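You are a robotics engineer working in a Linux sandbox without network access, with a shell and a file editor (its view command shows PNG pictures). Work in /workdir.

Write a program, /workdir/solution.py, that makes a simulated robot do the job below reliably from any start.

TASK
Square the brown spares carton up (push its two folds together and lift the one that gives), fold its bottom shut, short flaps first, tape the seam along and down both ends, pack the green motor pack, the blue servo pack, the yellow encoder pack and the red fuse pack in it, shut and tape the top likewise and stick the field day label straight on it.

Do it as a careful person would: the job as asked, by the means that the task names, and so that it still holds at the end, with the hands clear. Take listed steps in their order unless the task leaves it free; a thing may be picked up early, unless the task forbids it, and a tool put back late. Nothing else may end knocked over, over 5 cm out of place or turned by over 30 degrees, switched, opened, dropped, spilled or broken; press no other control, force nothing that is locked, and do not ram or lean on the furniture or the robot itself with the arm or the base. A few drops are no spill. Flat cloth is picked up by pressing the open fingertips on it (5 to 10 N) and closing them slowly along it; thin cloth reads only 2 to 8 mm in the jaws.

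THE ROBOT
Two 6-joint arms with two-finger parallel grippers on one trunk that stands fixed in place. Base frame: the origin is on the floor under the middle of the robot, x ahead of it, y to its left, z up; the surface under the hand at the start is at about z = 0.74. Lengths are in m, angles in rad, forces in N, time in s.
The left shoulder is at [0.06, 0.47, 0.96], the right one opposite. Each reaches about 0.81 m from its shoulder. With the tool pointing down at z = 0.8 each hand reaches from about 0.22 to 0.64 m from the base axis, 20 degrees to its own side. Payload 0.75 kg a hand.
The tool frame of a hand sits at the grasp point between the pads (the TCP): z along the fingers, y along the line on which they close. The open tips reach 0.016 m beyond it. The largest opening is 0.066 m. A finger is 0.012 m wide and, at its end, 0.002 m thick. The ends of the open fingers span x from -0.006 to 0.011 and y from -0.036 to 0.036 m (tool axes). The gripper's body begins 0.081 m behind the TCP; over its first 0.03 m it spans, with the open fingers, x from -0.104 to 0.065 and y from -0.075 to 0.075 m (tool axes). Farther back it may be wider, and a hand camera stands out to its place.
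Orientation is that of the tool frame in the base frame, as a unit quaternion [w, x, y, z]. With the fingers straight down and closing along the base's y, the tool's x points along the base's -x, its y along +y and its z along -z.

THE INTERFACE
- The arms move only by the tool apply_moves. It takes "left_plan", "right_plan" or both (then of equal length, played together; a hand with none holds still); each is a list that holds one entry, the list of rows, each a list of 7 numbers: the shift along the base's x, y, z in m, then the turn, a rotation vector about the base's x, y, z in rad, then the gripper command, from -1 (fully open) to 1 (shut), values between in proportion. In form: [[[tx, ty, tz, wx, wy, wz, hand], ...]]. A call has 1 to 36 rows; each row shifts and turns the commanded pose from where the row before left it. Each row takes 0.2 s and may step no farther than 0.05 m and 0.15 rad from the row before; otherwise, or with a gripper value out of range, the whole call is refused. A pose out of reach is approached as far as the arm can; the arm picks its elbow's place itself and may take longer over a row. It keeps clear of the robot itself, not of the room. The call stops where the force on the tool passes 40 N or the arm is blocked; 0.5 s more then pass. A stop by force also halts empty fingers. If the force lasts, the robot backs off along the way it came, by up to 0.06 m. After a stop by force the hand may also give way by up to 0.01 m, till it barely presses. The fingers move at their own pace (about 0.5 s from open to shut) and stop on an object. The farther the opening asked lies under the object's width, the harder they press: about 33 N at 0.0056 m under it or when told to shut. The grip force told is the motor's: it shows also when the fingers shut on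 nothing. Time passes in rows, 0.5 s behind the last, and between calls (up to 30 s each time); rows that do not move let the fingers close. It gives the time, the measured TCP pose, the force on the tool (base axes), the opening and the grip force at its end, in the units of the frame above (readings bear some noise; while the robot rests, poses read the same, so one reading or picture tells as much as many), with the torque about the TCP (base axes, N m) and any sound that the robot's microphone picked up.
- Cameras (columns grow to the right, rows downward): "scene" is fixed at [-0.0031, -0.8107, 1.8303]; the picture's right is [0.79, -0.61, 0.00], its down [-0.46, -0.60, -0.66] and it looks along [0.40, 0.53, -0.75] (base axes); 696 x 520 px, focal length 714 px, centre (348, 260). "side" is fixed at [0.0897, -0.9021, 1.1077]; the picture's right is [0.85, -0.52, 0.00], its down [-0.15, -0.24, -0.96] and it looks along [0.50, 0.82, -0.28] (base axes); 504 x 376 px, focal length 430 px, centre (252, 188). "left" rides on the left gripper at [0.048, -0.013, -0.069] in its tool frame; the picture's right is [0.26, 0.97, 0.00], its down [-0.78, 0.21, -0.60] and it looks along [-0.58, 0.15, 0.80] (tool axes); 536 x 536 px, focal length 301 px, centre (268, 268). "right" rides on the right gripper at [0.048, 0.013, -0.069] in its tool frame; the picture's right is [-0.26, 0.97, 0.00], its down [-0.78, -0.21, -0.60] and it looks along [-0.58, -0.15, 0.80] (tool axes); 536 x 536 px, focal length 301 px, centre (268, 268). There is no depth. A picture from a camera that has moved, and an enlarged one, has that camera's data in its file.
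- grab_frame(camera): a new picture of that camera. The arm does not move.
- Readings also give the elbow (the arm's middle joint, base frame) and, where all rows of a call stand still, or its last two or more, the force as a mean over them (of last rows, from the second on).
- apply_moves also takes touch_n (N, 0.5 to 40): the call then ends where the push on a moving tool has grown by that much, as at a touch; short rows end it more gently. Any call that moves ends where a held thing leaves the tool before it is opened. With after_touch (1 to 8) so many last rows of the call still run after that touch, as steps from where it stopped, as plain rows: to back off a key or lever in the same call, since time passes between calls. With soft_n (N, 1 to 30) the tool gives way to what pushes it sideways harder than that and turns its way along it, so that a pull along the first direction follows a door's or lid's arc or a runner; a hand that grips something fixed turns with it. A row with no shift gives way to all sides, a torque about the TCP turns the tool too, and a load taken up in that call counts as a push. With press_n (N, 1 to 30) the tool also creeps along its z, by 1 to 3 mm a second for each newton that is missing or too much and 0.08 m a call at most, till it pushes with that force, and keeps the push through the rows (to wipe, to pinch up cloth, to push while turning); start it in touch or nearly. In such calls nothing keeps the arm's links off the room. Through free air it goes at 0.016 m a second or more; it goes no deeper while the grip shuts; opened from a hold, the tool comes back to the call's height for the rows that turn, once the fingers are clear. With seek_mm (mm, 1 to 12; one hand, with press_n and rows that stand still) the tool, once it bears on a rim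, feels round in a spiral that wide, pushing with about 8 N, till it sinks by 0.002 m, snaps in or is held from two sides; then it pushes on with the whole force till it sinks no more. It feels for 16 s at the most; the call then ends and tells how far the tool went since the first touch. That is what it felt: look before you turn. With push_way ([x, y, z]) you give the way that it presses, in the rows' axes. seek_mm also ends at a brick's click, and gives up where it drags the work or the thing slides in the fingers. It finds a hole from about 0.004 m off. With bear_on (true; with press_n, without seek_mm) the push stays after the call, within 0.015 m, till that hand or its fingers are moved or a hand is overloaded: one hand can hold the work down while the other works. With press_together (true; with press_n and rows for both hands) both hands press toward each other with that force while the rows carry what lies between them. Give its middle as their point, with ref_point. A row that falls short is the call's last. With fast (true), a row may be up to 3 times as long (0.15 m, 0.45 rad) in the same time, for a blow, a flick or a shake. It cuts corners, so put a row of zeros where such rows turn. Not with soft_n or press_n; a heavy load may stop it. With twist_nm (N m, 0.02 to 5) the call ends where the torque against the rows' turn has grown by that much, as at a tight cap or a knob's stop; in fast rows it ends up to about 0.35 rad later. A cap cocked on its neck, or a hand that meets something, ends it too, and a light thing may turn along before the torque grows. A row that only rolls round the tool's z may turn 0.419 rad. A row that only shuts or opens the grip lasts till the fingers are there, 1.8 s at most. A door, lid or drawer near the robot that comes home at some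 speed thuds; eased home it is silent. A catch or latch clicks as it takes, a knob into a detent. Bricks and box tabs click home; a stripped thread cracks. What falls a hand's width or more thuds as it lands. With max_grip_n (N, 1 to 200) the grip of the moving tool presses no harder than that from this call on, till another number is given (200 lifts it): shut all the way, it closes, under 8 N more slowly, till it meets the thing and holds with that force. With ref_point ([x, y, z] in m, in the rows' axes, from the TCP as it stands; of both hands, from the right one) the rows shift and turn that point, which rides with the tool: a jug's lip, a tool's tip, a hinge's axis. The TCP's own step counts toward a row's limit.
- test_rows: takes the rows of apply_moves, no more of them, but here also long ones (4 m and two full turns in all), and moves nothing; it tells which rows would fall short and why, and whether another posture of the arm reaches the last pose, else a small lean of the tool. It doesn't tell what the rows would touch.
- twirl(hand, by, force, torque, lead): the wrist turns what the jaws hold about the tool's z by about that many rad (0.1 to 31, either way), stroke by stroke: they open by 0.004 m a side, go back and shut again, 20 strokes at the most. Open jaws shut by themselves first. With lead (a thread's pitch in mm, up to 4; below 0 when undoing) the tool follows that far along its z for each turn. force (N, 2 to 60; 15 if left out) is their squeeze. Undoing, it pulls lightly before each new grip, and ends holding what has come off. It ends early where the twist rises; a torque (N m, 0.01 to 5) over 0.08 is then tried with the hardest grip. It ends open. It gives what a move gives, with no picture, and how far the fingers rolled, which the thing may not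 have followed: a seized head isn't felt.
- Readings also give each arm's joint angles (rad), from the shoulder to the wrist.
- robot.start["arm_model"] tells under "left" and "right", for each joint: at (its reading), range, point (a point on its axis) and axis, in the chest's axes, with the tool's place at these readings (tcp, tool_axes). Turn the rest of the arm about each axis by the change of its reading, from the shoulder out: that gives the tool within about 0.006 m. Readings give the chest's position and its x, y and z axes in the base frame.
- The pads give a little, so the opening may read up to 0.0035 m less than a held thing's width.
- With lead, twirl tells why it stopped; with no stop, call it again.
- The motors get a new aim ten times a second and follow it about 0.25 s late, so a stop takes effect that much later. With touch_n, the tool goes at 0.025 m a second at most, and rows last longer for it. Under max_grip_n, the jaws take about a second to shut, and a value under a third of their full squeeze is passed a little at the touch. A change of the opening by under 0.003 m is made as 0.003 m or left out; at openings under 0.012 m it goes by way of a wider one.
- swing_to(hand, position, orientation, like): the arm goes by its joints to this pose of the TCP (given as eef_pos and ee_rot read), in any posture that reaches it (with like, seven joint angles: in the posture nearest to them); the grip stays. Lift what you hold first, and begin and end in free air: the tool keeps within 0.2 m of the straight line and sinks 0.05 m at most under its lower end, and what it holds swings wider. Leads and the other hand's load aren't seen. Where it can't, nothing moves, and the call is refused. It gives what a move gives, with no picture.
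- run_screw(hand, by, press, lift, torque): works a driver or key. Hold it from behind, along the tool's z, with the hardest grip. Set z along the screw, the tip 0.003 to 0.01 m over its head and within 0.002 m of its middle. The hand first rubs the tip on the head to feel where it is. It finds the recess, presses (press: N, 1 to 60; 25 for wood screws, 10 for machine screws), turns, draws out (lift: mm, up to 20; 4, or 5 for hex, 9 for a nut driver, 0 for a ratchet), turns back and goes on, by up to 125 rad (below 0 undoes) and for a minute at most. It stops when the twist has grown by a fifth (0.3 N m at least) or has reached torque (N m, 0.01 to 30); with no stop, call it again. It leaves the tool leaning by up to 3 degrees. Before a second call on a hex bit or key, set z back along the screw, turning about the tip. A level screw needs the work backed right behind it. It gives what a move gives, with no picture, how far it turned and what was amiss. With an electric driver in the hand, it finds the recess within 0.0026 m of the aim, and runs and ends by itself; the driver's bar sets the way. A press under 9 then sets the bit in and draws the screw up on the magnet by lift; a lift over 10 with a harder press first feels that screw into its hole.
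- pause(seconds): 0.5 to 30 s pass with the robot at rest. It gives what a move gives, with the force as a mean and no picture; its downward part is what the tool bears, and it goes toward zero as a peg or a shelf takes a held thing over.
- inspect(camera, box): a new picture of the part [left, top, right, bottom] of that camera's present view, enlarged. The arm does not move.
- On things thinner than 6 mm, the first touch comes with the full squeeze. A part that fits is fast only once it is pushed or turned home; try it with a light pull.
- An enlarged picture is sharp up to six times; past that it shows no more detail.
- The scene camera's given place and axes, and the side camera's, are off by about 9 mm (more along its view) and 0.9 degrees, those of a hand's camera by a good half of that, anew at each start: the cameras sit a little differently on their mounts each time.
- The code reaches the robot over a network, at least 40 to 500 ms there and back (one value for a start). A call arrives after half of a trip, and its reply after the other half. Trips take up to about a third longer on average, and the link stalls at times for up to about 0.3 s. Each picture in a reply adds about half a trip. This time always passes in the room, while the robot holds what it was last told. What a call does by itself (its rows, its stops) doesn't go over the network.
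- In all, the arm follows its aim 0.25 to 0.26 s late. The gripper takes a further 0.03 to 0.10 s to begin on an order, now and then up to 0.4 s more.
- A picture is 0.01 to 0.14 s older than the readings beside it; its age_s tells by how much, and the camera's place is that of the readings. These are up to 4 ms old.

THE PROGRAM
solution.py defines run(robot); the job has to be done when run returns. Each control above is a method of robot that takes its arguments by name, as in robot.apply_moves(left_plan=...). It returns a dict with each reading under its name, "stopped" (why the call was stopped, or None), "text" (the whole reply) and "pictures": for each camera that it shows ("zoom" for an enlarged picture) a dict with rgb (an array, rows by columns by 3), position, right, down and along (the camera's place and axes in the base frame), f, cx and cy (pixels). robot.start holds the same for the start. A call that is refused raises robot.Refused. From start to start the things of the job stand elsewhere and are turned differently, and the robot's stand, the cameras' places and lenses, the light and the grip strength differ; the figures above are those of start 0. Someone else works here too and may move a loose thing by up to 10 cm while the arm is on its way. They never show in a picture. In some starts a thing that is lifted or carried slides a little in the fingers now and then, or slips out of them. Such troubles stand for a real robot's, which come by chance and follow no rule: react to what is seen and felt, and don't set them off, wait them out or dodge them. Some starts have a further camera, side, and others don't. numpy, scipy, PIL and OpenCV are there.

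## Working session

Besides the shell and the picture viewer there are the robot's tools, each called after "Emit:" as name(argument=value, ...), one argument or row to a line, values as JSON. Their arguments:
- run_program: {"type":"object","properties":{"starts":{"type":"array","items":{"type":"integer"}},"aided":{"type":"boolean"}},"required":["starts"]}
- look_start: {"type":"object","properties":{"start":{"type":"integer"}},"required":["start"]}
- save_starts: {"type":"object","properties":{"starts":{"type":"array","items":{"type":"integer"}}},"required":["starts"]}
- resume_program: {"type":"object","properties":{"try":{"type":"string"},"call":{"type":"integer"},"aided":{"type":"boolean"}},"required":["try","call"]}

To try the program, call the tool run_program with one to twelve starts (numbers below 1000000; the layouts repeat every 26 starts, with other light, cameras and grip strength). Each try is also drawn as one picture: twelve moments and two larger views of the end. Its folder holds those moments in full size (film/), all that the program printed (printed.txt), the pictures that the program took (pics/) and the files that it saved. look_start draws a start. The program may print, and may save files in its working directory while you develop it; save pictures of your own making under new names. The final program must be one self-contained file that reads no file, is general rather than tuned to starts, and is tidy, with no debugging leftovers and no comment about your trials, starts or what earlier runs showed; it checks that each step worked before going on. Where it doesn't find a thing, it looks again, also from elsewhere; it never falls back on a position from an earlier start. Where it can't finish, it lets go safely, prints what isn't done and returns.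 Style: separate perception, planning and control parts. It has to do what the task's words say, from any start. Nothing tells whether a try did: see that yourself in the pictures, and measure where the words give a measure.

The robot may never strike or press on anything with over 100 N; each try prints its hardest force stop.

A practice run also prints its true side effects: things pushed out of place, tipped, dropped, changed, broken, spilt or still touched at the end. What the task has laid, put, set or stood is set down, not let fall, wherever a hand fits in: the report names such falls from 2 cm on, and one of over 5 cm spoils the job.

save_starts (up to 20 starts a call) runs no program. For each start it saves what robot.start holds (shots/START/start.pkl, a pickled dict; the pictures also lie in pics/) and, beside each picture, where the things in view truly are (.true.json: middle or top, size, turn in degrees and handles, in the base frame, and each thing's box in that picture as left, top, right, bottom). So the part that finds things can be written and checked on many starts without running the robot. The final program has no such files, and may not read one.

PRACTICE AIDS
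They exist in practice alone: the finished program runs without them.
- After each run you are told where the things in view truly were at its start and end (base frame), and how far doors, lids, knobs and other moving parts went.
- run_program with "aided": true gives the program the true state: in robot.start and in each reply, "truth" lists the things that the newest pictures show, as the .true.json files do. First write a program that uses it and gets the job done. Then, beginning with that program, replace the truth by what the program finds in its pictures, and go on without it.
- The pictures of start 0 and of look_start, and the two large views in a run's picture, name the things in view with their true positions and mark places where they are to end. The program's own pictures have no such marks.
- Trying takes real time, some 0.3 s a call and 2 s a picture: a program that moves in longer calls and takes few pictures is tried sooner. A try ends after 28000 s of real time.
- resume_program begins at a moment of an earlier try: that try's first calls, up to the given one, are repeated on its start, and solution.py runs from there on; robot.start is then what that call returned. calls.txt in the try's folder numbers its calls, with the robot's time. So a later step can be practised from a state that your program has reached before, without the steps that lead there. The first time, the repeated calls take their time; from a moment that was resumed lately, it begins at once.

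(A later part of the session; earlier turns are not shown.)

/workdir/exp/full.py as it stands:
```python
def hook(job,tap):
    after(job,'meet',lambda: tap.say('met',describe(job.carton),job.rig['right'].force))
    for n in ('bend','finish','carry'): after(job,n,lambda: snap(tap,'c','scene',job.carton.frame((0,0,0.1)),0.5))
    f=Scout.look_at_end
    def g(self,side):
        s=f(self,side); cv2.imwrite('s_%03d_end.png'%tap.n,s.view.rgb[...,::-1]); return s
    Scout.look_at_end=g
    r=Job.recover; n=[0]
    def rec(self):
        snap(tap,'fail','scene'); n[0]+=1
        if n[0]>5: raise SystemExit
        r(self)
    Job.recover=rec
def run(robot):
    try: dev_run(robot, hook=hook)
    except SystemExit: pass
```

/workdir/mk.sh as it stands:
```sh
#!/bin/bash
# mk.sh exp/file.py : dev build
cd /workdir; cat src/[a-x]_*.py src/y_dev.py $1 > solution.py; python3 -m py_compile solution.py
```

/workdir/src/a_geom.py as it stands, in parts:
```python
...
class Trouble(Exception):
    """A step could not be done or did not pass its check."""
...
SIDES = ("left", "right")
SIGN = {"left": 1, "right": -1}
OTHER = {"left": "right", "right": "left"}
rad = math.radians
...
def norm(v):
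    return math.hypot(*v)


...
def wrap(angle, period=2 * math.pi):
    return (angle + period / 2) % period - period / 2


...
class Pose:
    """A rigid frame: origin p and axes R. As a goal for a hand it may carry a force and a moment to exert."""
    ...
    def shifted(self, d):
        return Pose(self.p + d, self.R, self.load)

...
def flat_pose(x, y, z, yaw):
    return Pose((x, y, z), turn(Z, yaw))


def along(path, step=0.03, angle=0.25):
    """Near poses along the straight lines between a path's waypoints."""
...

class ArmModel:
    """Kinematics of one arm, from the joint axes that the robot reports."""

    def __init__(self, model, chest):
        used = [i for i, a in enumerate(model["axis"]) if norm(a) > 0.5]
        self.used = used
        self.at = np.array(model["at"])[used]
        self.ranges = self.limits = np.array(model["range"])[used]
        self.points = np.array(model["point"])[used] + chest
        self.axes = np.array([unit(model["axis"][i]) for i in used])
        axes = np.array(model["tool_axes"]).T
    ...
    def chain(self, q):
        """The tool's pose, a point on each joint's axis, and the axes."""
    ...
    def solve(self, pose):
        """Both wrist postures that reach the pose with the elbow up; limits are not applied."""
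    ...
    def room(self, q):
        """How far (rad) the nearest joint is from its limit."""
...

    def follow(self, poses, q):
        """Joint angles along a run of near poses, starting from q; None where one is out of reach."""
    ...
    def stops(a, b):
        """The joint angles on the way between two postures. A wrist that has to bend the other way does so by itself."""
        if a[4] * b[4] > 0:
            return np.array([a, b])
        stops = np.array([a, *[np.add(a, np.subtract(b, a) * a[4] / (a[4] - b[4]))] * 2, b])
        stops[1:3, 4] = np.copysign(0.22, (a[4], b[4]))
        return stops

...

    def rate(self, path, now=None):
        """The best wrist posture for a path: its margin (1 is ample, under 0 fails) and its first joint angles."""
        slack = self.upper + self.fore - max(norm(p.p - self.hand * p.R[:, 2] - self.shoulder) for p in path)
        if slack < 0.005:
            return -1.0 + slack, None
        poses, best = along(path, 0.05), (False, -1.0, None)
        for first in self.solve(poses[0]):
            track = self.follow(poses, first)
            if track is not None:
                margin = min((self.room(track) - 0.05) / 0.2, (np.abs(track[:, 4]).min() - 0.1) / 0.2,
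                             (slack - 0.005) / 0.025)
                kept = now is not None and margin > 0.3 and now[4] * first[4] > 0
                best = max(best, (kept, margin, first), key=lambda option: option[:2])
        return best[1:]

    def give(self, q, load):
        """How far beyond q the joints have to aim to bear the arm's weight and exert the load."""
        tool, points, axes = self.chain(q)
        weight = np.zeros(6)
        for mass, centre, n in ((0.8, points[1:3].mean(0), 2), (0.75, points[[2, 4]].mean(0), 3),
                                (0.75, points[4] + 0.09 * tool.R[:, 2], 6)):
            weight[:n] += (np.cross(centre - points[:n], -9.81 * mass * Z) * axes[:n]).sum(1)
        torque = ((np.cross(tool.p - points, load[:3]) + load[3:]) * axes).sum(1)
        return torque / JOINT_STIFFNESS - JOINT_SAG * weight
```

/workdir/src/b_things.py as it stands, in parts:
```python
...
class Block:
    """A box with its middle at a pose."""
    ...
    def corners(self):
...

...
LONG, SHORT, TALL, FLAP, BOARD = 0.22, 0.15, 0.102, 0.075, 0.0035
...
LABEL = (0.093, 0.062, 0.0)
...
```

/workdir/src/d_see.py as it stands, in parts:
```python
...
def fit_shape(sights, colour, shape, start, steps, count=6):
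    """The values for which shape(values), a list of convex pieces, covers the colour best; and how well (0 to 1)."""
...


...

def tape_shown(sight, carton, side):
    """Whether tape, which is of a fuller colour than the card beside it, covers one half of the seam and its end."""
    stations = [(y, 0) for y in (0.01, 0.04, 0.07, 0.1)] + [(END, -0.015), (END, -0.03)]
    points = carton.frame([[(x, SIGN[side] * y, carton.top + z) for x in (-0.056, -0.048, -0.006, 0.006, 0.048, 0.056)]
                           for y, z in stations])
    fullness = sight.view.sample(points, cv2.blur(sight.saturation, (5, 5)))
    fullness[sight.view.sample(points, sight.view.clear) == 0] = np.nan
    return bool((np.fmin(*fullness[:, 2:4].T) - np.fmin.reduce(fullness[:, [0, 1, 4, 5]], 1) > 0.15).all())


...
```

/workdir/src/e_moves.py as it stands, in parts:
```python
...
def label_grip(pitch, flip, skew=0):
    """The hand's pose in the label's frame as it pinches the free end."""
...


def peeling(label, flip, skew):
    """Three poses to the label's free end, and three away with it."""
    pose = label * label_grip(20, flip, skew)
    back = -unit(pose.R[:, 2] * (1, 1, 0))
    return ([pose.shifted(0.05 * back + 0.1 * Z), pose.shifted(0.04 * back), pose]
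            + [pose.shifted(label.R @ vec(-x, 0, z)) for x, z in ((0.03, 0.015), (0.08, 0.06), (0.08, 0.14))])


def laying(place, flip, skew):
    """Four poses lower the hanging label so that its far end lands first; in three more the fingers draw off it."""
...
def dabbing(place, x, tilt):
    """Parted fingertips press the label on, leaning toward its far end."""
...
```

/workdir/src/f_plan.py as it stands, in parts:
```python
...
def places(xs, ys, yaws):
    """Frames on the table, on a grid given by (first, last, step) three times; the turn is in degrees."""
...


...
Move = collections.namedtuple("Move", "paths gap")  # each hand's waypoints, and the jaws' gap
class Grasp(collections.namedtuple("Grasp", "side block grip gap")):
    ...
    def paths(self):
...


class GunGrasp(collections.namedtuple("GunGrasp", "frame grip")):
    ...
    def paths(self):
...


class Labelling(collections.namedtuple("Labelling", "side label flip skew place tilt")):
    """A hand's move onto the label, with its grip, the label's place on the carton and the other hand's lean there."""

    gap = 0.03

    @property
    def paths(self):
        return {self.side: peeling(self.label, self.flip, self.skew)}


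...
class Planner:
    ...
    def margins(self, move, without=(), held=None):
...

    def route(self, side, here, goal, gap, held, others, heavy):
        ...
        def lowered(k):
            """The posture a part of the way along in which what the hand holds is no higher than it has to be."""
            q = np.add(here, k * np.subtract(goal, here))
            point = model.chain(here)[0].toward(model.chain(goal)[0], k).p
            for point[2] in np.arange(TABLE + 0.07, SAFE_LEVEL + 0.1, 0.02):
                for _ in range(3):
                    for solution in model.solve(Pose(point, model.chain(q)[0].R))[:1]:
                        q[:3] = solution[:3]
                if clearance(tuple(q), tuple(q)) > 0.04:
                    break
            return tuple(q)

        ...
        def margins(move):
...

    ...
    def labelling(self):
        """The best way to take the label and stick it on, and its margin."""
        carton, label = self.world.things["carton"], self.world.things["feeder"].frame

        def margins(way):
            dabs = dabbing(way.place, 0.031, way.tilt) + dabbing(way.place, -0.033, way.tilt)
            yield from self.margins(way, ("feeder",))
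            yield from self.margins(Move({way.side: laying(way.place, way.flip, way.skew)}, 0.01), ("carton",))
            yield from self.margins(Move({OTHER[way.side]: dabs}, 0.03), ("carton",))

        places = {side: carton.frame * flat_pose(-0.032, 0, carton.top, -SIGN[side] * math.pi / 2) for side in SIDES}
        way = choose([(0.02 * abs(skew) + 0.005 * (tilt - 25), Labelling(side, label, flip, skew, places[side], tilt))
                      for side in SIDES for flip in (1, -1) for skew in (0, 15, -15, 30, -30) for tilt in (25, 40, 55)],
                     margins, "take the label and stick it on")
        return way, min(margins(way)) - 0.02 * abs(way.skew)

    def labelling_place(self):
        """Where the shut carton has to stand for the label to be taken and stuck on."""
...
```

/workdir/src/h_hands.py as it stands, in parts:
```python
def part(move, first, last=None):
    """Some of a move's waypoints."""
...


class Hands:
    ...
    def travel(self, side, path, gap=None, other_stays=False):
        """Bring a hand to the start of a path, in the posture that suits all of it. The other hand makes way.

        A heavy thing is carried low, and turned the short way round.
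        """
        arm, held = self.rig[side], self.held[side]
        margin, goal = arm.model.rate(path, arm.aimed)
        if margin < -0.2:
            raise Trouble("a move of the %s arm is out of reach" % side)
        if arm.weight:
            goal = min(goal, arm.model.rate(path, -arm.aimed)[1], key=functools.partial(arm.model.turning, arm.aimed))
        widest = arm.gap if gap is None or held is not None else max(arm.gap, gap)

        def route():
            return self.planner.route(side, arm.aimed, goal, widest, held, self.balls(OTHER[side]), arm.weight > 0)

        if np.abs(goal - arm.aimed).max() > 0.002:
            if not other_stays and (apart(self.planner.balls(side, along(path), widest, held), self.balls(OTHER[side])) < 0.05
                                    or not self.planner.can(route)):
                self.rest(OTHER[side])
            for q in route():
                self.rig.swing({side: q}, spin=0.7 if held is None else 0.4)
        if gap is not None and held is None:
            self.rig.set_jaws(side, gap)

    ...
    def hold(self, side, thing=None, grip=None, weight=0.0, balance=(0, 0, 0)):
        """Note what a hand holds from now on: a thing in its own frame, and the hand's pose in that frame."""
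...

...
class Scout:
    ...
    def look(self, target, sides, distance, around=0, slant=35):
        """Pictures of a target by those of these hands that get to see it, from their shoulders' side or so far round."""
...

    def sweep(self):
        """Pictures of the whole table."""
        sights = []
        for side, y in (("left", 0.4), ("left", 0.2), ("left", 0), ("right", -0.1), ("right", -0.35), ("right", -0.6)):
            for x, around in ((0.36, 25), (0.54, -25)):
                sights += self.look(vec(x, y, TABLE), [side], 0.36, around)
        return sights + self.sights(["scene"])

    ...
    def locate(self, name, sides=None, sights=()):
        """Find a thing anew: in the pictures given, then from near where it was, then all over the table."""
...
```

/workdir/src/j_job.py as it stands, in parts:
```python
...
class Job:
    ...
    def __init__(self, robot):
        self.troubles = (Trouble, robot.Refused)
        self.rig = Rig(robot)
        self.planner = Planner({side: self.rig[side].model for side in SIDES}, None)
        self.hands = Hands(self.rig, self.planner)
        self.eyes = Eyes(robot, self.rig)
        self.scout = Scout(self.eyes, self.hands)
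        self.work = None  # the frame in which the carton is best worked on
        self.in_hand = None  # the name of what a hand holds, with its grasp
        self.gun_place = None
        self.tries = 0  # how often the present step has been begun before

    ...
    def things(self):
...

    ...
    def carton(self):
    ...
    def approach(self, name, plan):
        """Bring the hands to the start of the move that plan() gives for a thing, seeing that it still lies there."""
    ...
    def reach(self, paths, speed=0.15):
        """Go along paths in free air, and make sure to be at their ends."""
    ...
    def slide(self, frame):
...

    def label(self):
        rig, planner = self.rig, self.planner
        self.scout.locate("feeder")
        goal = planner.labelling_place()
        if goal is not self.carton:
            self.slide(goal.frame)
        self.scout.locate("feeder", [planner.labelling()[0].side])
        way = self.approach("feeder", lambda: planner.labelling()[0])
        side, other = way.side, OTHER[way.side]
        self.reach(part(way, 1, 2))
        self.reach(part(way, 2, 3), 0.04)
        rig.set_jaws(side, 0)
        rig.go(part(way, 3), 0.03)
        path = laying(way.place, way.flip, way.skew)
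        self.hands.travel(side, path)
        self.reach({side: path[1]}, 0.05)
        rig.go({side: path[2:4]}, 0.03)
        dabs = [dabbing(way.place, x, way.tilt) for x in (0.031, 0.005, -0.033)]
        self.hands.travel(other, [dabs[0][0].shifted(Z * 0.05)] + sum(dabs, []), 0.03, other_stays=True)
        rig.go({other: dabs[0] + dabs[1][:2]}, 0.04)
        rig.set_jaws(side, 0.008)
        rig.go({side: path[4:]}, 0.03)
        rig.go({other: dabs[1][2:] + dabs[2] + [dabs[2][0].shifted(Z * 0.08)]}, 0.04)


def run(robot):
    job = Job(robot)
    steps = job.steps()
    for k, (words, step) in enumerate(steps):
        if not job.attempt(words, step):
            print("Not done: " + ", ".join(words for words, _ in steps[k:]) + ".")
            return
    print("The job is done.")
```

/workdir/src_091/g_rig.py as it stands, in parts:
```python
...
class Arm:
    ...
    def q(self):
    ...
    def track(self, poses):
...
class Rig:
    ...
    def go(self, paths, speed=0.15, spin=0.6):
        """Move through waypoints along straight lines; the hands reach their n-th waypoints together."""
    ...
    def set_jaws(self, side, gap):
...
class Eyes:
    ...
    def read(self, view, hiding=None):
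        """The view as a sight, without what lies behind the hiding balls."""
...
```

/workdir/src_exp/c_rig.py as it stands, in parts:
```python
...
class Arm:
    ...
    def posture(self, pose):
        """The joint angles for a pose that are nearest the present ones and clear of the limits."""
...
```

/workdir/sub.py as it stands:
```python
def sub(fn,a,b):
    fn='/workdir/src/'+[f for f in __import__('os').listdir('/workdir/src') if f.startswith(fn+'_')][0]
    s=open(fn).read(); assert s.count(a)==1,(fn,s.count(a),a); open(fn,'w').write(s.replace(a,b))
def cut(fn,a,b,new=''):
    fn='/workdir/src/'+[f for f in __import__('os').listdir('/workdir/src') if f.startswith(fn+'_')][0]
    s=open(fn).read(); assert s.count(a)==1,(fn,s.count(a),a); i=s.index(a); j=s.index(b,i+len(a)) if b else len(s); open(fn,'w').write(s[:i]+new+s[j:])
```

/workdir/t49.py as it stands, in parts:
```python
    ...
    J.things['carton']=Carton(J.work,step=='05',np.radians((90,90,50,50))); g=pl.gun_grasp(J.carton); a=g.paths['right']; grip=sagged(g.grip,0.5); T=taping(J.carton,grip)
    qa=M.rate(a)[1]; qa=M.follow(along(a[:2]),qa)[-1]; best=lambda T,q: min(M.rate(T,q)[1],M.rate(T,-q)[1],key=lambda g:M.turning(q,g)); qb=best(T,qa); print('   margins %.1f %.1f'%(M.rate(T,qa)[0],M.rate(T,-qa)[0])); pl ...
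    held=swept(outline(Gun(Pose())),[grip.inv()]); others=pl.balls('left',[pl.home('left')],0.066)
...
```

```bash
cd /workdir; cat > /tmp/ed.py <<'EOF'
from sub import *
cut('a', '    def rate(self, path, now=None):', '    def give(', '''    def postures(self, path):
        """The wrist postures for a path, each as its margin (1 is ample, under 0 fails) and its first joint angles."""
        slack = self.upper + self.fore - max(norm(p.p - self.hand * p.R[:, 2] - self.shoulder) for p in path)
        if slack < 0.005:
            return [(-1.0 + slack, None)]
        poses = along(path, 0.05)
        return [(min((self.room(track) - 0.05) / 0.2, (np.abs(track[:, 4]).min() - 0.1) / 0.2, (slack - 0.005) / 0.025), first)
                for first in self.solve(poses[0]) if (track := self.follow(poses, first)) is not None] or [(-1.0, None)]

    def rate(self, path, now=None):
        """The best of them. The wrist stays bent the way it is now if that will do."""
        return max(self.postures(path), key=lambda posture: (
            now is not None and posture[0] > 0.3 and now[4] * posture[1][4] > 0, posture[0]))

''')
sub('h', '''            goal = min(goal, arm.model.rate(path, -arm.aimed)[1], key=functools.partial(arm.model.turning, arm.aimed))
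''', '''            goal = min((q for room, q in arm.model.postures(path) if room >= min(margin, 0.1)),
                       key=functools.partial(arm.model.turning, arm.aimed))
''')
sub('f', '''            point = model.chain(here)[0].toward''', '''            q[4] = math.copysign(max(abs(q[4]), BENT), q[4])
            point = model.chain(here)[0].toward''')
sub('a', "np.copysign(0.22, (a[4], b[4]))", "np.copysign(BENT, (a[4], b[4]))")
sub('a', '''

class ArmModel:''', '''BENT = 0.22  # rad: a wrist that is straighter than this can't be steered by the tool's pose


class ArmModel:''')
EOF
PYTHONPATH=. python3 /tmp/ed.py; sed -n '/^JOINT_STIFF/,/^class Arm/p' src/a_geom.py
python3 - <<'EOF'
s=open('/workdir/t49.py').read()
s=s.replace("min(M.rate(T,q)[1],M.rate(T,-q)[1],key","min((g for m,g in M.postures(T) if m>=min(M.rate(T,q)[0],0.1)),key").replace("print('   margins %.1f %.1f'%(M.rate(T,qa)[0],M.rate(T,-qa)[0]));","")
open('/workdir/t49.py','w').write(s)
EOF
python3 t49.py | cut -c1-200
```

```text
JOINT_STIFFNESS = vec(75, 190, 150, 44, 42, 10)  # N m/rad
JOINT_FRICTION = vec(2.5, 11, 8, 3.5, 4, 4) / 1000  # rad that a moving joint trails by
JOINT_SAG = vec(0, 2.7, 2.7, 10, 6, 2) / 1000  # rad for each N m of the arm's own weight
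BENT = 0.22  # rad: a wrist that is straighter than this can't be steered by the tool's pose


class ArmModel:
085_start0 05 0.1s 1 (0.46 -0.26|0.20 q5 -0.6) room 0.64
085_start0 05 0.1s 6 (0.47 -0.31|0.14 q5 -0.5) (0.48 -0.37|0.18 q5 -0.3) (0.49 -0.43|0.19 q5 -0.2) (0.51 -0.49|0.08 q5 -0.2) (0.51 -0.55|0.06 q5 0.2) (0.51 -0.60|0.05 q5 0.3) room 0.80
085_start1 05 0.1s 6 (0.57 -0.52|0.07 q5 0.3) (0.56 -0.46|0.04 q5 0.2) (0.54 -0.41|0.20 q5 -0.2) (0.52 -0.35|0.15 q5 -0.2) (0.51 -0.29|0.14 q5 -0.3) (0.50 -0.24|0.20 q5 -0.5) room 0.45
085_start1 05 0.2s 6 (0.51 -0.28|0.14 q5 -0.4) (0.52 -0.34|0.18 q5 -0.2) (0.53 -0.40|0.20 q5 -0.2) (0.56 -0.46|0.05 q5 0.2) (0.57 -0.52|0.07 q5 0.3) (0.57 -0.58|0.05 q5 0.4) room 0.69
085_start2 05 0.1s 6 (0.53 -0.51|0.06 q5 0.3) (0.51 -0.46|0.05 q5 0.2) (0.50 -0.41|0.15 q5 0.2) (0.49 -0.36|0.15 q5 -0.2) (0.47 -0.31|0.14 q5 -0.2) (0.46 -0.26|0.20 q5 -0.4) room 0.77
085_start2 05 0.1s 6 (0.47 -0.30|0.14 q5 -0.3) (0.48 -0.35|0.18 q5 -0.2) (0.50 -0.41|0.26 q5 -0.2) (0.51 -0.46|0.05 q5 0.2) (0.53 -0.51|0.07 q5 0.3) (0.53 -0.56|0.05 q5 0.4) room 0.77
085_start3 05 0.1s 6 (0.45 -0.66|0.16 q5 0.4) (0.47 -0.58|0.05 q5 0.2) (0.48 -0.50|0.06 q5 -0.2) (0.46 -0.42|0.14 q5 -0.2) (0.46 -0.34|0.10 q5 -0.4) (0.46 -0.26|0.20 q5 -0.6) room 0.61
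085_start3 05 0.2s 6 (0.45 -0.33|0.15 q5 -0.4) (0.46 -0.41|0.15 q5 -0.2) (0.48 -0.49|0.06 q5 -0.2) (0.47 -0.58|0.05 q5 0.2) (0.45 -0.65|0.13 q5 0.4) (0.45 -0.73|0.05 q5 0.6) room 0.73
085_start3 13 0.1s 6 (0.45 -0.65|0.17 q5 0.4) (0.45 -0.58|0.06 q5 0.2) (0.46 -0.50|0.06 q5 0.2) (0.46 -0.42|0.05 q5 -0.2) (0.46 -0.34|0.06 q5 -0.2) (0.46 -0.26|0.13 q5 -0.4) room 0.73
085_start3 13 0.1s 6 (0.46 -0.33|0.06 q5 -0.3) (0.46 -0.41|0.05 q5 -0.2) (0.46 -0.49|0.06 q5 0.2) (0.46 -0.58|0.04 q5 0.2) (0.45 -0.65|0.13 q5 0.4) (0.45 -0.73|0.05 q5 0.6) room 0.72
085_start4 05 0.1s 6 (0.54 -0.64|0.07 q5 0.4) (0.54 -0.57|0.05 q5 0.2) (0.51 -0.49|0.06 q5 0.2) (0.49 -0.41|0.16 q5 -0.2) (0.48 -0.34|0.12 q5 -0.4) (0.46 -0.26|0.20 q5 -0.6) room 0.60
085_start4 05 0.2s 6 (0.47 -0.33|0.13 q5 -0.4) (0.49 -0.40|0.16 q5 -0.2) (0.53 -0.48|0.06 q5 -0.2) (0.54 -0.56|0.05 q5 0.2) (0.54 -0.64|0.07 q5 0.4) (0.55 -0.71|0.05 q5 0.6) room 0.58
085_start4 13 0.1s 6 (0.54 -0.64|0.06 q5 0.4) (0.52 -0.56|0.05 q5 0.3) (0.51 -0.49|0.06 q5 0.2) (0.49 -0.41|0.07 q5 -0.2) (0.48 -0.34|0.05 q5 -0.2) (0.46 -0.26|0.13 q5 -0.4) room 0.74
085_start4 13 0.1s 6 (0.47 -0.33|0.06 q5 -0.3) (0.49 -0.40|0.07 q5 -0.2) (0.51 -0.48|0.06 q5 0.2) (0.53 -0.56|0.04 q5 0.2) (0.54 -0.64|0.06 q5 0.4) (0.55 -0.71|0.05 q5 0.6) room 0.58
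085_start5 05 0.1s 6 (0.52 -0.60|0.07 q5 0.5) (0.52 -0.53|0.06 q5 0.3) (0.50 -0.46|0.05 q5 0.2) (0.48 -0.39|0.17 q5 -0.2) (0.47 -0.33|0.12 q5 -0.4) (0.46 -0.26|0.20 q5 -0.6) room 0.64
085_start5 05 0.1s 6 (0.47 -0.32|0.15 q5 -0.4) (0.48 -0.39|0.17 q5 -0.2) (0.49 -0.46|0.05 q5 0.2) (0.51 -0.53|0.06 q5 0.2) (0.52 -0.60|0.07 q5 0.5) (0.52 -0.66|0.05 q5 0.7) room 0.67
085_start6 05 0.2s 6 (0.49 -0.58|0.07 q5 0.2) (0.48 -0.51|0.05 q5 0.2) (0.49 -0.45|0.05 q5 -0.2) (0.47 -0.39|0.16 q5 -0.3) (0.46 -0.32|0.12 q5 -0.4) (0.45 -0.26|0.20 q5 -0.6) room 0.62
085_start6 05 0.2s 1 (0.49 -0.64|0.05 q5 0.4) room 0.81
085_start6 13 0.2s 6 (0.49 -0.58|0.06 q5 0.3) (0.48 -0.51|0.05 q5 0.2) (0.49 -0.45|0.05 q5 -0.2) (0.47 -0.39|0.07 q5 -0.2) (0.46 -0.32|0.06 q5 -0.3) (0.45 -0.26|0.13 q5 -0.4) room 0.76
085_start6 13 0.2s 6 (0.45 -0.31|0.08 q5 -0.4) (0.46 -0.38|0.07 q5 -0.2) (0.48 -0.44|0.05 q5 -0.2) (0.47 -0.51|0.05 q5 0.2) (0.49 -0.58|0.06 q5 0.2) (0.49 -0.64|0.05 q5 0.4) room 0.76
085_start7 05 0.1s 6 (0.57 -0.52|0.06 q5 0.2) (0.54 -0.47|0.07 q5 0.2) (0.54 -0.41|0.04 q5 -0.2) (0.50 -0.36|0.15 q5 -0.3) (0.48 -0.31|0.14 q5 -0.4) (0.46 -0.26|0.20 q5 -0.6) room 0.64
085_start7 05 0.1s 6 (0.48 -0.30|0.14 q5 -0.5) (0.50 -0.36|0.16 q5 -0.3) (0.52 -0.41|0.21 q5 -0.2) (0.54 -0.46|0.07 q5 0.2) (0.57 -0.52|0.06 q5 0.2) (0.58 -0.57|0.05 q5 0.3) room 0.68
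085_start7 13 0.1s 6 (0.57 -0.53|0.06 q5 0.3) (0.54 -0.47|0.05 q5 0.2) (0.52 -0.42|0.05 q5 0.2) (0.50 -0.37|0.06 q5 -0.2) (0.48 -0.31|0.05 q5 -0.3) (0.46 -0.26|0.13 q5 -0.4) room 0.77
085_start7 13 0.1s 1 (0.58 -0.58|0.05 q5 0.4) room 0.66
085_start9 05 0.1s 6 (0.47 -0.62|0.07 q5 0.4) (0.48 -0.55|0.05 q5 0.2) (0.48 -0.47|0.06 q5 -0.2) (0.46 -0.40|0.14 q5 -0.2) (0.46 -0.33|0.12 q5 -0.4) (0.45 -0.26|0.20 q5 -0.6) room 0.60
085_start9 05 0.1s 6 (0.45 -0.32|0.15 q5 -0.5) (0.46 -0.39|0.17 q5 -0.3) (0.48 -0.47|0.06 q5 -0.2) (0.48 -0.54|0.05 q5 0.2) (0.47 -0.62|0.07 q5 0.3) (0.47 -0.68|0.05 q5 0.5) room 0.74
085_start9 13 0.1s 6 (0.47 -0.62|0.06 q5 0.4) (0.47 -0.55|0.04 q5 0.2) (0.46 -0.47|0.06 q5 0.2) (0.46 -0.40|0.07 q5 -0.2) (0.46 -0.33|0.06 q5 -0.3) (0.45 -0.26|0.13 q5 -0.4) room 0.73
085_start9 13 0.1s 6 (0.45 -0.32|0.06 q5 -0.3) (0.46 -0.39|0.08 q5 -0.2) (0.46 -0.47|0.06 q5 0.2) (0.47 -0.54|0.04 q5 0.2) (0.47 -0.61|0.06 q5 0.4) (0.47 -0.68|0.05 q5 0.5) room 0.72
```

```bash
cd /workdir; cat > /tmp/ed.py <<'EOF'
from sub import *
sub('d', '''def tape_shown(''', '''def find_label(sights, place):
    """The frame of the label on the carton, near its place."""
    def frame(v):
        return place * flat_pose(*v[:2], 0, v[2])

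    values, quality = fit_shape(sights, "white", lambda v: [Block(frame(v), LABEL).corners()], (0, 0, 0), (0.012, 0.012, 0.1))
    return frame(values) if quality > 0.4 else None


def tape_shown(''')
sub('e', '''def peeling(label''', '''def label_place(carton, side):
    """Where a hand lays the label: on the near flap, with the free end toward itself."""
    return carton.frame * flat_pose(-0.032, 0, carton.top, -SIGN[side] * math.pi / 2)


def peeling(label''')
cut('f', '''class Labelling(''', '''    gap = 0.03''', '''class Labelling(collections.namedtuple("Labelling", "side label flip skew tilt")):
    """A hand's move onto the label, with its grip and the lean of the other hand as it presses the label on."""

''')
cut('f', '''            dabs = dabbing(way.place''', '''            yield from self.margins(Move({OTHER''', '''            place = label_place(carton, way.side)
            dabs = dabbing(place, 0.031, way.tilt) + dabbing(place, -0.033, way.tilt)
            yield from self.margins(way, ("feeder",))
            yield from self.margins(Move({way.side: laying(place, way.flip, way.skew)}, 0.01), ("carton",))
''')
sub('f', '''        places = {side: carton.frame * flat_pose(-0.032, 0, carton.top, -SIGN[side] * math.pi / 2) for side in SIDES}
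''', '')
sub('f', "skew, places[side], tilt))", "skew, tilt))")
sub('h', '''    def sweep(self):''', '''    def look_at_label(self):
        """The angle by which the label is askew on the carton; None if it is not on there."""
        sights = self.look(self.planner.world.things["carton"].frame(Z * TALL), SIDES, 0.33, 0, 25)
        place = label_place(self.locate("carton", sights=sights), "left")
        label = find_label(sights, place)
        return label and abs(wrap(label.yaw - place.yaw))

    def sweep(self):''')
cut('j', '    def label(self):', '\n\ndef run(robot)', '''    def peel(self):
        """Pinch the label's free end, and draw it off the feeder."""
        planner = self.planner
        self.scout.locate("feeder")
        goal = planner.labelling_place()
        if goal is not self.carton:
            self.slide(goal.frame)
        self.scout.locate("feeder", [planner.labelling()[0].side])
        way = self.approach("feeder", lambda: planner.labelling()[0])
        self.reach(part(way, 1, 2))
        self.reach(part(way, 2, 3), 0.04)
        self.rig.set_jaws(way.side, 0)
        self.rig.go(part(way, 3), 0.03)
        self.hands.hold(way.side, Block(Pose(-Z * 0.025), LABEL + Z * 0.05), label_grip(20, way.flip, way.skew))
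        self.peeled = way

    def stick(self, way):
        """Lay the label down, and press it on with the other hand as the first one lets go."""
        def plan():
            return Move({side: laying(label_place(self.carton, side), way.flip, way.skew)}, 0)

        rig, side, other = self.rig, way.side, OTHER[way.side]
        path = self.approach("carton", plan).paths[side]
        self.reach({side: path[1]}, 0.05)
        rig.go({side: path[2:4]}, 0.03)
        self.hands.hold(side)
        dabs = [dabbing(label_place(self.carton, side), x, way.tilt) for x in (0.031, 0.005, -0.033)]
        self.hands.travel(other, [dabs[0][0].shifted(Z * 0.05)] + sum(dabs, []), 0.03, other_stays=True)
        rig.go({other: dabs[0] + dabs[1][:2]}, 0.04)
        rig.set_jaws(side, 0.008)
        self.peeled = None
        rig.go({side: path[4:]}, 0.03)
        rig.go({other: dabs[1][2:] + dabs[2] + [dabs[2][0].shifted(Z * 0.08)]}, 0.04)

    def label(self):
        if not self.peeled and (not self.tries or self.scout.look_at_label() is None):
            self.peel()
        if self.peeled:
            self.stick(self.peeled)
        askew = self.scout.look_at_label()
        if askew is None:
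            raise Trouble("the label is not on the carton")
        if askew > rad(10):
            raise Trouble("the label is not straight")
''')
sub('j', '''        self.gun_place = None
''', '''        self.gun_place = None  # the frame in which the tape gun was found
        self.peeled = None  # the way in which a hand holds the label
''')
EOF
PYTHONPATH=. python3 /tmp/ed.py; grep -n "\.place" src/*.py | grep -v "self.place\|calibration.place"; cat dry.sh; cat dry2.py | head -80
```

```text
cd /workdir; export OMP_NUM_THREADS=1 OPENBLAS_NUM_THREADS=1; python3 dry2.py ${1:-0 2 3 5 8 9} > /tmp/a.txt 2>&1 & python3 dry2.py ${2:-11 12 13 17 20 24} > /tmp/b.txt 2>&1; wait; cat /tmp/a.txt /tmp/b.txt | cut -c1-260
exec(open('lib.py').read())
import sys,time
stat={}
def callers(): return [f.name for f in traceback.extract_stack()[:-2]]
def play(self,paths):
    tr={s:self[s].track(p) for s,p in paths.items()}
    n=max(len(t) for t in tr.values()); stat['t']+=0.2*n+0.7
    for k in range(0,n,2):
        B=[J.planner.balls(s,[self[s].model.chain(tr[s][min(k,len(tr[s])-1)] if s in tr else self[s].q)[0]],self[s].gap,J.hands.held[s]) for s in SIDES]
        d=apart(*B)
        if d<stat['apart'][0]: stat['apart']=(round(d,3),[c for c in callers() if c not in('go','swing')][-2:])
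    for s,p in paths.items():
        a=self[s]; dq=np.abs(np.diff(np.vstack([a.q,tr[s]]),axis=0)).max()
        if dq>stat['dq'][0]: stat['dq']=(round(dq,2),[c for c in callers() if c not in('go','swing')][-2:])
        a.read=tr[s][-1]-a.offsets; a.aim=p[-1]; g=(1-a.jaws)*MAX_GAP/2; c=callers()
        if c[-1]=='set_jaws': a.gap=g+(0.007 if c[-2]=='take' else 0.017 if c[-2]=='take_gun' else 0)
def jump(self,side,q):
    a=self[side]; a.read=q-a.offsets; a.aim=a.pose; stat['t']+=4; stat['jumps'].append(side[0]+('!' if J.hands.held[side] is not None else ''))
def pause(self,s): stat['t']+=s
Rig.play,Rig.jump,Rig.pause=play,jump,pause
def sights_(self,c): stat['pics']+=len(c); return [1]*len(c)
Scout.sights=sights_; Job.sight_gun=lambda s:None; tape_shown=lambda *a:True; Scout.find=staticmethod(lambda s,n,g=None:copy.copy(g)); shown_in_place=lambda *a:True
seen=set()
def find_pack(s,n,levels):
    b=J.things[n]; first=(st,n) not in seen; seen.add((st,n))
    return Block(b.pose.shifted(J.carton.frame.R[:,1]*(-0.016 if first and os.environ.get('OFF') else 0)),b.size)
def survey_(self):
    self.planner.world=(lambda e,t,c:World(e,t,c[c[:,2]<TABLE+0.28]))(*pickle.load(open('cal/w%d.pkl'%st,'rb')))
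    for s in SIDES: jump(self.rig,s,self.rig[s].model.rate(surveying(s,self.rig[s].model.shoulder)[-1:],self.rig[s].q)[1])
Scout.survey=survey_
for st in ([int(a) for a in sys.argv[1:]] or SV):
    stat=dict(t=0,pics=0,apart=(1,),dq=(0,),jumps=[]); J=Job(NS(start=start(st),Refused=KeyboardInterrupt)); t=time.time(); r='ok'
    for w,step in J.steps():
        try: step()
        except Trouble as e:
            r='%s: %s %s'%(w,e,[f.name for f in traceback.extract_tb(e.__traceback__)][1:]); tb=e.__traceback__
            while tb:
                if tb.tb_frame.f_code.co_name=='route' and 'floor' in tb.tb_frame.f_locals:
                    L=tb.tb_frame.f_locals; r+=' needed %.3f here %.3f goal %.3f'%(L['floor'],L['clearance'](L['here'],L['here']),L['clearance'](L['goal'],L['goal']))
                    b=J.planner.balls(L['side'],[L['model'].chain(np.array(L[k]))[0] for k in ('here','goal')],L['gap'],L['held']); print('apart',apart(b,L['others']),np.array([L[k] for k in ('here','goal')]),[L['model'].chain(np.array(L[k]))[0].p for k in ('here','goal')], 'other',J.rig[OTHER[L['side']]].aim.p)
                tb=tb.tb_next
            break
    stat['t']=round(stat['t']); stat['jumps']=''.join(stat['jumps']); print(st,r,*stat.values(),'cpu%.0f'%(time.time()-t),flush=True)
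```

```bash
cd /workdir; sed -i 's/^seen=set()/seen=set(); find_label=lambda s,p:p/' dry2.py; time bash dry.sh; ./mk.sh exp/full.py
```

```text
Traceback (most recent call last):
  File "/workdir/dry2.py", line 34, in <module>
    try: step()
         ~~~~^^
  File "<string>", line 414, in tape
  File "<string>", line 321, in set_gun_right
AttributeError: 'Gun' object has no attribute 'up'
Traceback (most recent call last):
  File "/workdir/dry2.py", line 34, in <module>
    try: step()
         ~~~~^^
  File "<string>", line 414, in tape
  File "<string>", line 321, in set_gun_right
AttributeError: 'Gun' object has no attribute 'up'
real	0m33.089s
user	0m48.257s
sys	0m0.162s
```

```bash
cd /workdir; sed -i "s/^    for s in SIDES: jump(self.rig/    self.planner.world.things['gun']=Gun(self.planner.world.things['gun'].frame)\n    for s in SIDES: jump(self.rig/" dry2.py; time bash dry.sh
```

```text
0 ok 959 116 (-0.003, ['fold', 'bend']) (np.float64(0.33), ['tape', 'run_tape']) lrllr!r!llr!r!l!l cpu27
2 ok 994 119 (-0.003, ['fold', 'bend']) (np.float64(0.33), ['tape', 'run_tape']) lrllr!r!llr!r!ll cpu47
3 ok 1044 132 (-0.003, ['fold', 'bend']) (np.float64(0.33), ['tape', 'run_tape']) lrllr!r!llr!r!ll cpu62
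5 ok 1027 123 (-0.003, ['fold', 'bend']) (np.float64(0.33), ['tape', 'run_tape']) lrllr!r!llr!r!ll cpu37
8 ok 1073 137 (-0.003, ['fold', 'bend']) (np.float64(0.33), ['tape', 'run_tape']) lrllr!r!llr!r!ll cpu116
9 ok 1036 128 (-0.003, ['fold', 'bend']) (np.float64(0.33), ['tape', 'run_tape']) lrllr!r!llr!r! cpu49
11 ok 914 112 (-0.003, ['fold', 'bend']) (np.float64(0.33), ['tape', 'run_tape']) lrllr!r!llr!r!l!l cpu46
12 ok 984 112 (-0.003, ['fold', 'bend']) (np.float64(0.33), ['tape', 'run_tape']) lrllr!r!llr!r!l!l cpu28
13 ok 1085 137 (-0.003, ['fold', 'bend']) (np.float64(0.33), ['tape', 'run_tape']) lrllr!r!llr!r! cpu63
17 ok 1026 129 (-0.003, ['fold', 'bend']) (np.float64(0.33), ['tape', 'run_tape']) lrllr!r!llr!r!ll cpu52
20 ok 981 119 (-0.003, ['fold', 'bend']) (np.float64(0.33), ['tape', 'run_tape']) lrllr!r!llr!r!ll cpu43
24 ok 1034 130 (-0.003, ['fold', 'bend']) (np.float64(0.27), ['tape', 'run_tape']) lrllr!r!llr!r! cpu66
real	5m37.:00s
user	10m27.845s
sys	0m0.287s
```

Emit:
run_program(
  starts=[8,10,11,12,13,14,15,16,17],
  aided=true,
)

```text
start 8: the program ran to its end; ended at 557 s after 287 calls; force stops 0; side effects: none; picture: runs/095_start8/film.png
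truly, at the start (base frame, m): brown spares carton middle [0.383, -0.287, 0.742], turned -7.0 degrees; green motor pack middle [0.329, 0.038, 0.76], turned -167.0 degrees; brown spares carton inside top [0.377, -0.331, 0.818], turned -7.0 degrees; blue servo pack middle [0.58, -0.101, 0.757], turned 53.0 degrees; yellow encoder pack middle [0.421, -0.121, 0.759], turned 109.0 degrees; red fuse pack middle [0.402, 0.117, 0.752], turned 161.0 degrees; field day label middle [0.501, 0.013, 0.815], turned -90.0 degrees; brown spares carton left bottom flap middle [0.337, -0.367, 0.748], turned to 0.0 degrees (shut 90.0, open 0.0); brown spares carton front bottom flap middle [0.371, -0.375, 0.742], turned to 0.0 degrees (shut 90.0, open 0.0); brown spares carton left wall middle [0.348, -0.282, 0.748], turned to 2.0 degrees (shut 90.0, open 0.0); brown spares carton back bottom flap middle [0.52, -0.394, 0.751], turned to 0.0 degrees (shut 90.0, open 0.0); brown spares carton back wall middle [0.532, -0.306, 0.751], turned to 178.0 degrees (shut 90.0, open 0.0); brown spares carton left top flap middle [0.359, -0.198, 0.748], turned to 0.0 degrees (shut 90.0, open 0.0); brown spares carton right bottom flap middle [0.555, -0.395, 0.744], turned to -0.0 degrees (shut 90.0, open 0.0); brown spares carton front top flap middle [0.394, -0.199, 0.742], turned to 0.0 degrees (shut 90.0, open 0.0); red tape gun middle [0.433, -0.629, 0.769], turned 15.0 degrees
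truly, at the end (base frame, m): brown spares carton middle [0.35, -0.225, 0.742], turned -57.0 degrees; green motor pack middle [0.32, 0.22, 0.76], turned -43.0 degrees; brown spares carton inside top [0.313, -0.249, 0.818], turned -57.0 degrees; blue servo pack middle [0.318, 0.36, 0.757], turned 158.0 degrees; yellow encoder pack middle [0.399, 0.283, 0.759], turned -28.0 degrees; red fuse pack middle [0.402, 0.117, 0.752], turned 161.0 degrees; field day label middle [0.501, 0.013, 0.815], turned -90.0 degrees; brown spares carton back bottom flap middle [0.3, -0.31, 0.889], turned to 0.4 degrees (shut 90.0, open 0.0); brown spares carton left wall middle [0.301, -0.15, 0.816], turned to 72.9 degrees (shut 90.0, open 0.0); brown spares carton left top flap middle [0.371, -0.103, 0.816], turned to -1.1 degrees (shut 90.0, open 0.0); brown spares carton back wall middle [0.374, -0.261, 0.889], turned to 107.1 degrees (shut 90.0, open 0.0); brown spares carton left bottom flap middle [0.23, -0.197, 0.816], turned to -0.0 degrees (shut 90.0, open 0.0); brown spares carton back top flap middle [0.448, -0.213, 0.89], turned to -1.0 degrees (shut 90.0, open 0.0); brown spares carton right bottom flap middle [0.353, -0.383, 0.815], turned to 0.0 degrees (shut 90.0, open 0.0); brown spares carton right wall middle [0.424, -0.337, 0.815], turned to 72.9 degrees (shut 90.0, open 0.0); brown spares carton front bottom flap middle [0.276, -0.274, 0.742], turned to 0.9 degrees (shut 90.0, open 0.0)
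truly, parts that move: brown spares carton left bottom flap turns from 90 (shut) to 0 (open) degrees: 0 at the start, 0 to 0 on the way, -0 at the end; brown spares carton front bottom flap turns from 90 (shut) to 0 (open) degrees: 0 at the start, 0 to 0.9 on the way, 0.9 at the end; brown spares carton left wall turns from 90 (shut) to 0 (open) degrees: 2 at the start, 2 to 135 on the way, 72.9 at the end; brown spares carton back bottom flap turns from 90 (shut) to 0 (open) degrees: 0 at the start, 0 to 0.6 on the way, 0.4 at the end; brown spares carton back wall turns from 90 (shut) to 0 (open) degrees: 178 at the start, 45 to 178 on the way, 107.1 at the end; brown spares carton left top flap turns from 90 (shut) to 0 (open) degrees: 0 at the start, -1.4 to 0.5 on the way, -1.1 at the end; brown spares carton right bottom flap turns from 90 (shut) to 0 (open) degrees: -0 at the start, -0.2 to -0 on the way, 0 at the end; brown spares carton front top flap turns from 90 (shut) to 0 (open) degrees: 0 at the start, -0.1 to 1 on the way, 1 at the end
Trouble in folding its bottom shut: there is no room or no reach to carry the carton.
Trouble in folding its bottom shut: there is no room or no reach to carry the carton.
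Trouble in folding its bottom shut: there is no room or no reach to carry the carton.
Trouble in folding its bottom shut: there is no room or no reach to carry the carton.
Trouble in folding its bottom shut: there is no room or no reach to carry the carton.
FAILED at 4 287

start 10: the program ran to its end; ended at 545 s after 384 calls; force stops 0; side effects: none; picture: runs/095_start10/film.png
truly, at the start (base frame, m): brown spares carton middle [0.421, -0.178, 0.742], turned -99.0 degrees; green motor pack middle [0.389, 0.022, 0.76], turned -56.0 degrees; brown spares carton inside top [0.377, -0.17, 0.818], turned -99.0 degrees; blue servo pack middle [0.506, 0.005, 0.757], turned -121.0 degrees; yellow encoder pack middle [0.504, 0.111, 0.759], turned -21.0 degrees; red fuse pack middle [0.411, 0.262, 0.752], turned 96.0 degrees; field day label middle [0.592, 0.051, 0.815], turned -87.0 degrees; brown spares carton left bottom flap middle [0.343, -0.129, 0.748], turned to 0.0 degrees (shut 90.0, open 0.0); brown spares carton front bottom flap middle [0.334, -0.163, 0.742], turned to 0.0 degrees (shut 90.0, open 0.0); brown spares carton left wall middle [0.427, -0.143, 0.748], turned to 2.0 degrees (shut 90.0, open 0.0); brown spares carton back bottom flap middle [0.309, -0.311, 0.751], turned to 0.0 degrees (shut 90.0, open 0.0); brown spares carton back wall middle [0.397, -0.326, 0.751], turned to 178.0 degrees (shut 90.0, open 0.0); brown spares carton right bottom flap middle [0.307, -0.346, 0.744], turned to -0.0 degrees (shut 90.0, open 0.0); brown spares carton left top flap middle [0.511, -0.157, 0.748], turned to 0.0 degrees (shut 90.0, open 0.0); brown spares carton front top flap middle [0.509, -0.192, 0.742], turned to 0.0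 degrees (shut 90.0, open 0.0); brown spares carton right wall middle [0.391, -0.36, 0.744], turned to 2.0 degrees (shut 90.0, open 0.0)
truly, at the end (base frame, m): brown spares carton middle [0.373, -0.187, 0.866], turned -45.0 degrees; green motor pack middle [0.376, 0.382, 0.76], turned -16.0 degrees; brown spares carton inside top [0.426, -0.133, 0.911], turned -45.0 degrees; blue servo pack middle [0.337, 0.26, 0.757], turned -82.0 degrees; yellow encoder pack middle [0.497, 0.384, 0.759], turned -101.0 degrees; red fuse pack middle [0.411, 0.262, 0.752], turned 96.0 degrees; field day label middle [0.592, 0.051, 0.815], turned -87.0 degrees; brown spares carton front bottom flap middle [0.39, -0.17, 0.946], turned to 39.8 degrees (shut 90.0, open 0.0); brown spares carton left bottom flap middle [0.373, -0.077, 0.91], turned to 94.7 degrees (shut 90.0, open 0.0); brown spares carton back bottom flap middle [0.469, -0.08, 0.954], turned to 14.6 degrees (shut 90.0, open 0.0); brown spares carton left wall middle [0.344, -0.052, 0.866], turned to 92.4 degrees (shut 90.0, open 0.0); brown spares carton right bottom flap middle [0.476, -0.183, 0.911], turned to 93.8 degrees (shut 90.0, open 0.0); brown spares carton back wall middle [0.476, -0.073, 0.866], turned to 87.6 degrees (shut 90.0, open 0.0); brown spares carton right wall middle [0.504, -0.209, 0.866], turned to 92.4 degrees (shut 90.0, open 0.0); brown spares carton left top flap middle [0.344, -0.052, 0.782], turned to -0.0 degrees (shut 90.0, open 0.0); brown spares carton front top flap middle [0.373, -0.187, 0.778], turned to 0.1 degrees (shut 90.0, open 0.0)
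truly, parts that move: brown spares carton left bottom flap turns from 90 (shut) to 0 (open) degrees: 0 at the start, 0 to 156 on the way, 94.7 at the end; brown spares carton front bottom flap turns from 90 (shut) to 0 (open) degrees: 0 at the start, -25.3 to 73 on the way, 39.8 at the end; brown spares carton left wall turns from 90 (shut) to 0 (open) degrees: 2 at the start, 2 to 135 on the way, 92.4 at the end; brown spares carton back bottom flap turns from 90 (shut) to 0 (open) degrees: 0 at the start, -31.7 to 34.2 on the way, 14.6 at the end; brown spares carton back wall turns from 90 (shut) to 0 (open) degrees: 178 at the start, 45 to 178 on the way, 87.6 at the end; brown spares carton right bottom flap turns from 90 (shut) to 0 (open) degrees: -0 at the start, -0 to 154.7 on the way, 93.8 at the end; brown spares carton left top flap turns from 90 (shut) to 0 (open) degrees: 0 at the start, 0 to 0 on the way, -0 at the end; brown spares carton front top flap turns from 90 (shut) to 0 (open) degrees: 0 at the start, 0 to 1.5 on the way, 0.1 at the end
Trouble in making room: the jaws missed the yellow pack.
Trouble in folding its bottom shut: a flap jams.
Trouble in folding its bottom shut: a flap jams.
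Trouble in folding its bottom shut: there is no room or no reach to carry the carton.
Trouble in folding its bottom shut: there is no room or no reach to carry the carton.
Trouble in folding its bottom shut: there is no room or no reach to carry the carton.

start 11: the program ran to its end; ended at 1199 s after 784 calls; force stops 0; side effects: none; picture: runs/095_start11/film.png
truly, at the start (base frame, m): brown spares carton middle [0.374, -0.148, 0.742], turned -86.0 degrees; green motor pack middle [0.437, 0.055, 0.76], turned -91.0 degrees; brown spares carton inside top [0.33, -0.151, 0.818], turned -86.0 degrees; blue servo pack middle [0.375, 0.181, 0.757], turned -74.0 degrees; yellow encoder pack middle [0.445, 0.279, 0.759], turned -98.0 degrees; red fuse pack middle [0.508, 0.139, 0.752], turned -73.0 degrees; field day label middle [0.58, 0.079, 0.815], turned -87.0 degrees; brown spares carton left bottom flap middle [0.287, -0.118, 0.748], turned to 0.0 degrees (shut 90.0, open 0.0); brown spares carton front bottom flap middle [0.285, -0.153, 0.742], turned to 0.0 degrees (shut 90.0, open 0.0); brown spares carton left wall middle [0.372, -0.113, 0.748], turned to 2.0 degrees (shut 90.0, open 0.0); brown spares carton back bottom flap middle [0.295, -0.303, 0.751], turned to 0.0 degrees (shut 90.0, open 0.0); brown spares carton left top flap middle [0.456, -0.107, 0.748], turned to 0.0 degrees (shut 90.0, open 0.0); brown spares carton back wall middle [0.384, -0.297, 0.751], turned to 178.0 degrees (shut 90.0, open 0.0); brown spares carton front top flap middle [0.463, -0.142, 0.742], turned to 0.0 degrees (shut 90.0, open 0.0); parcel tape roll middle [0.58, 0.33, 0.764], turned 90.0 degrees; label feeder middle [0.616, 0.08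, 0.777], turned -87.0 degrees
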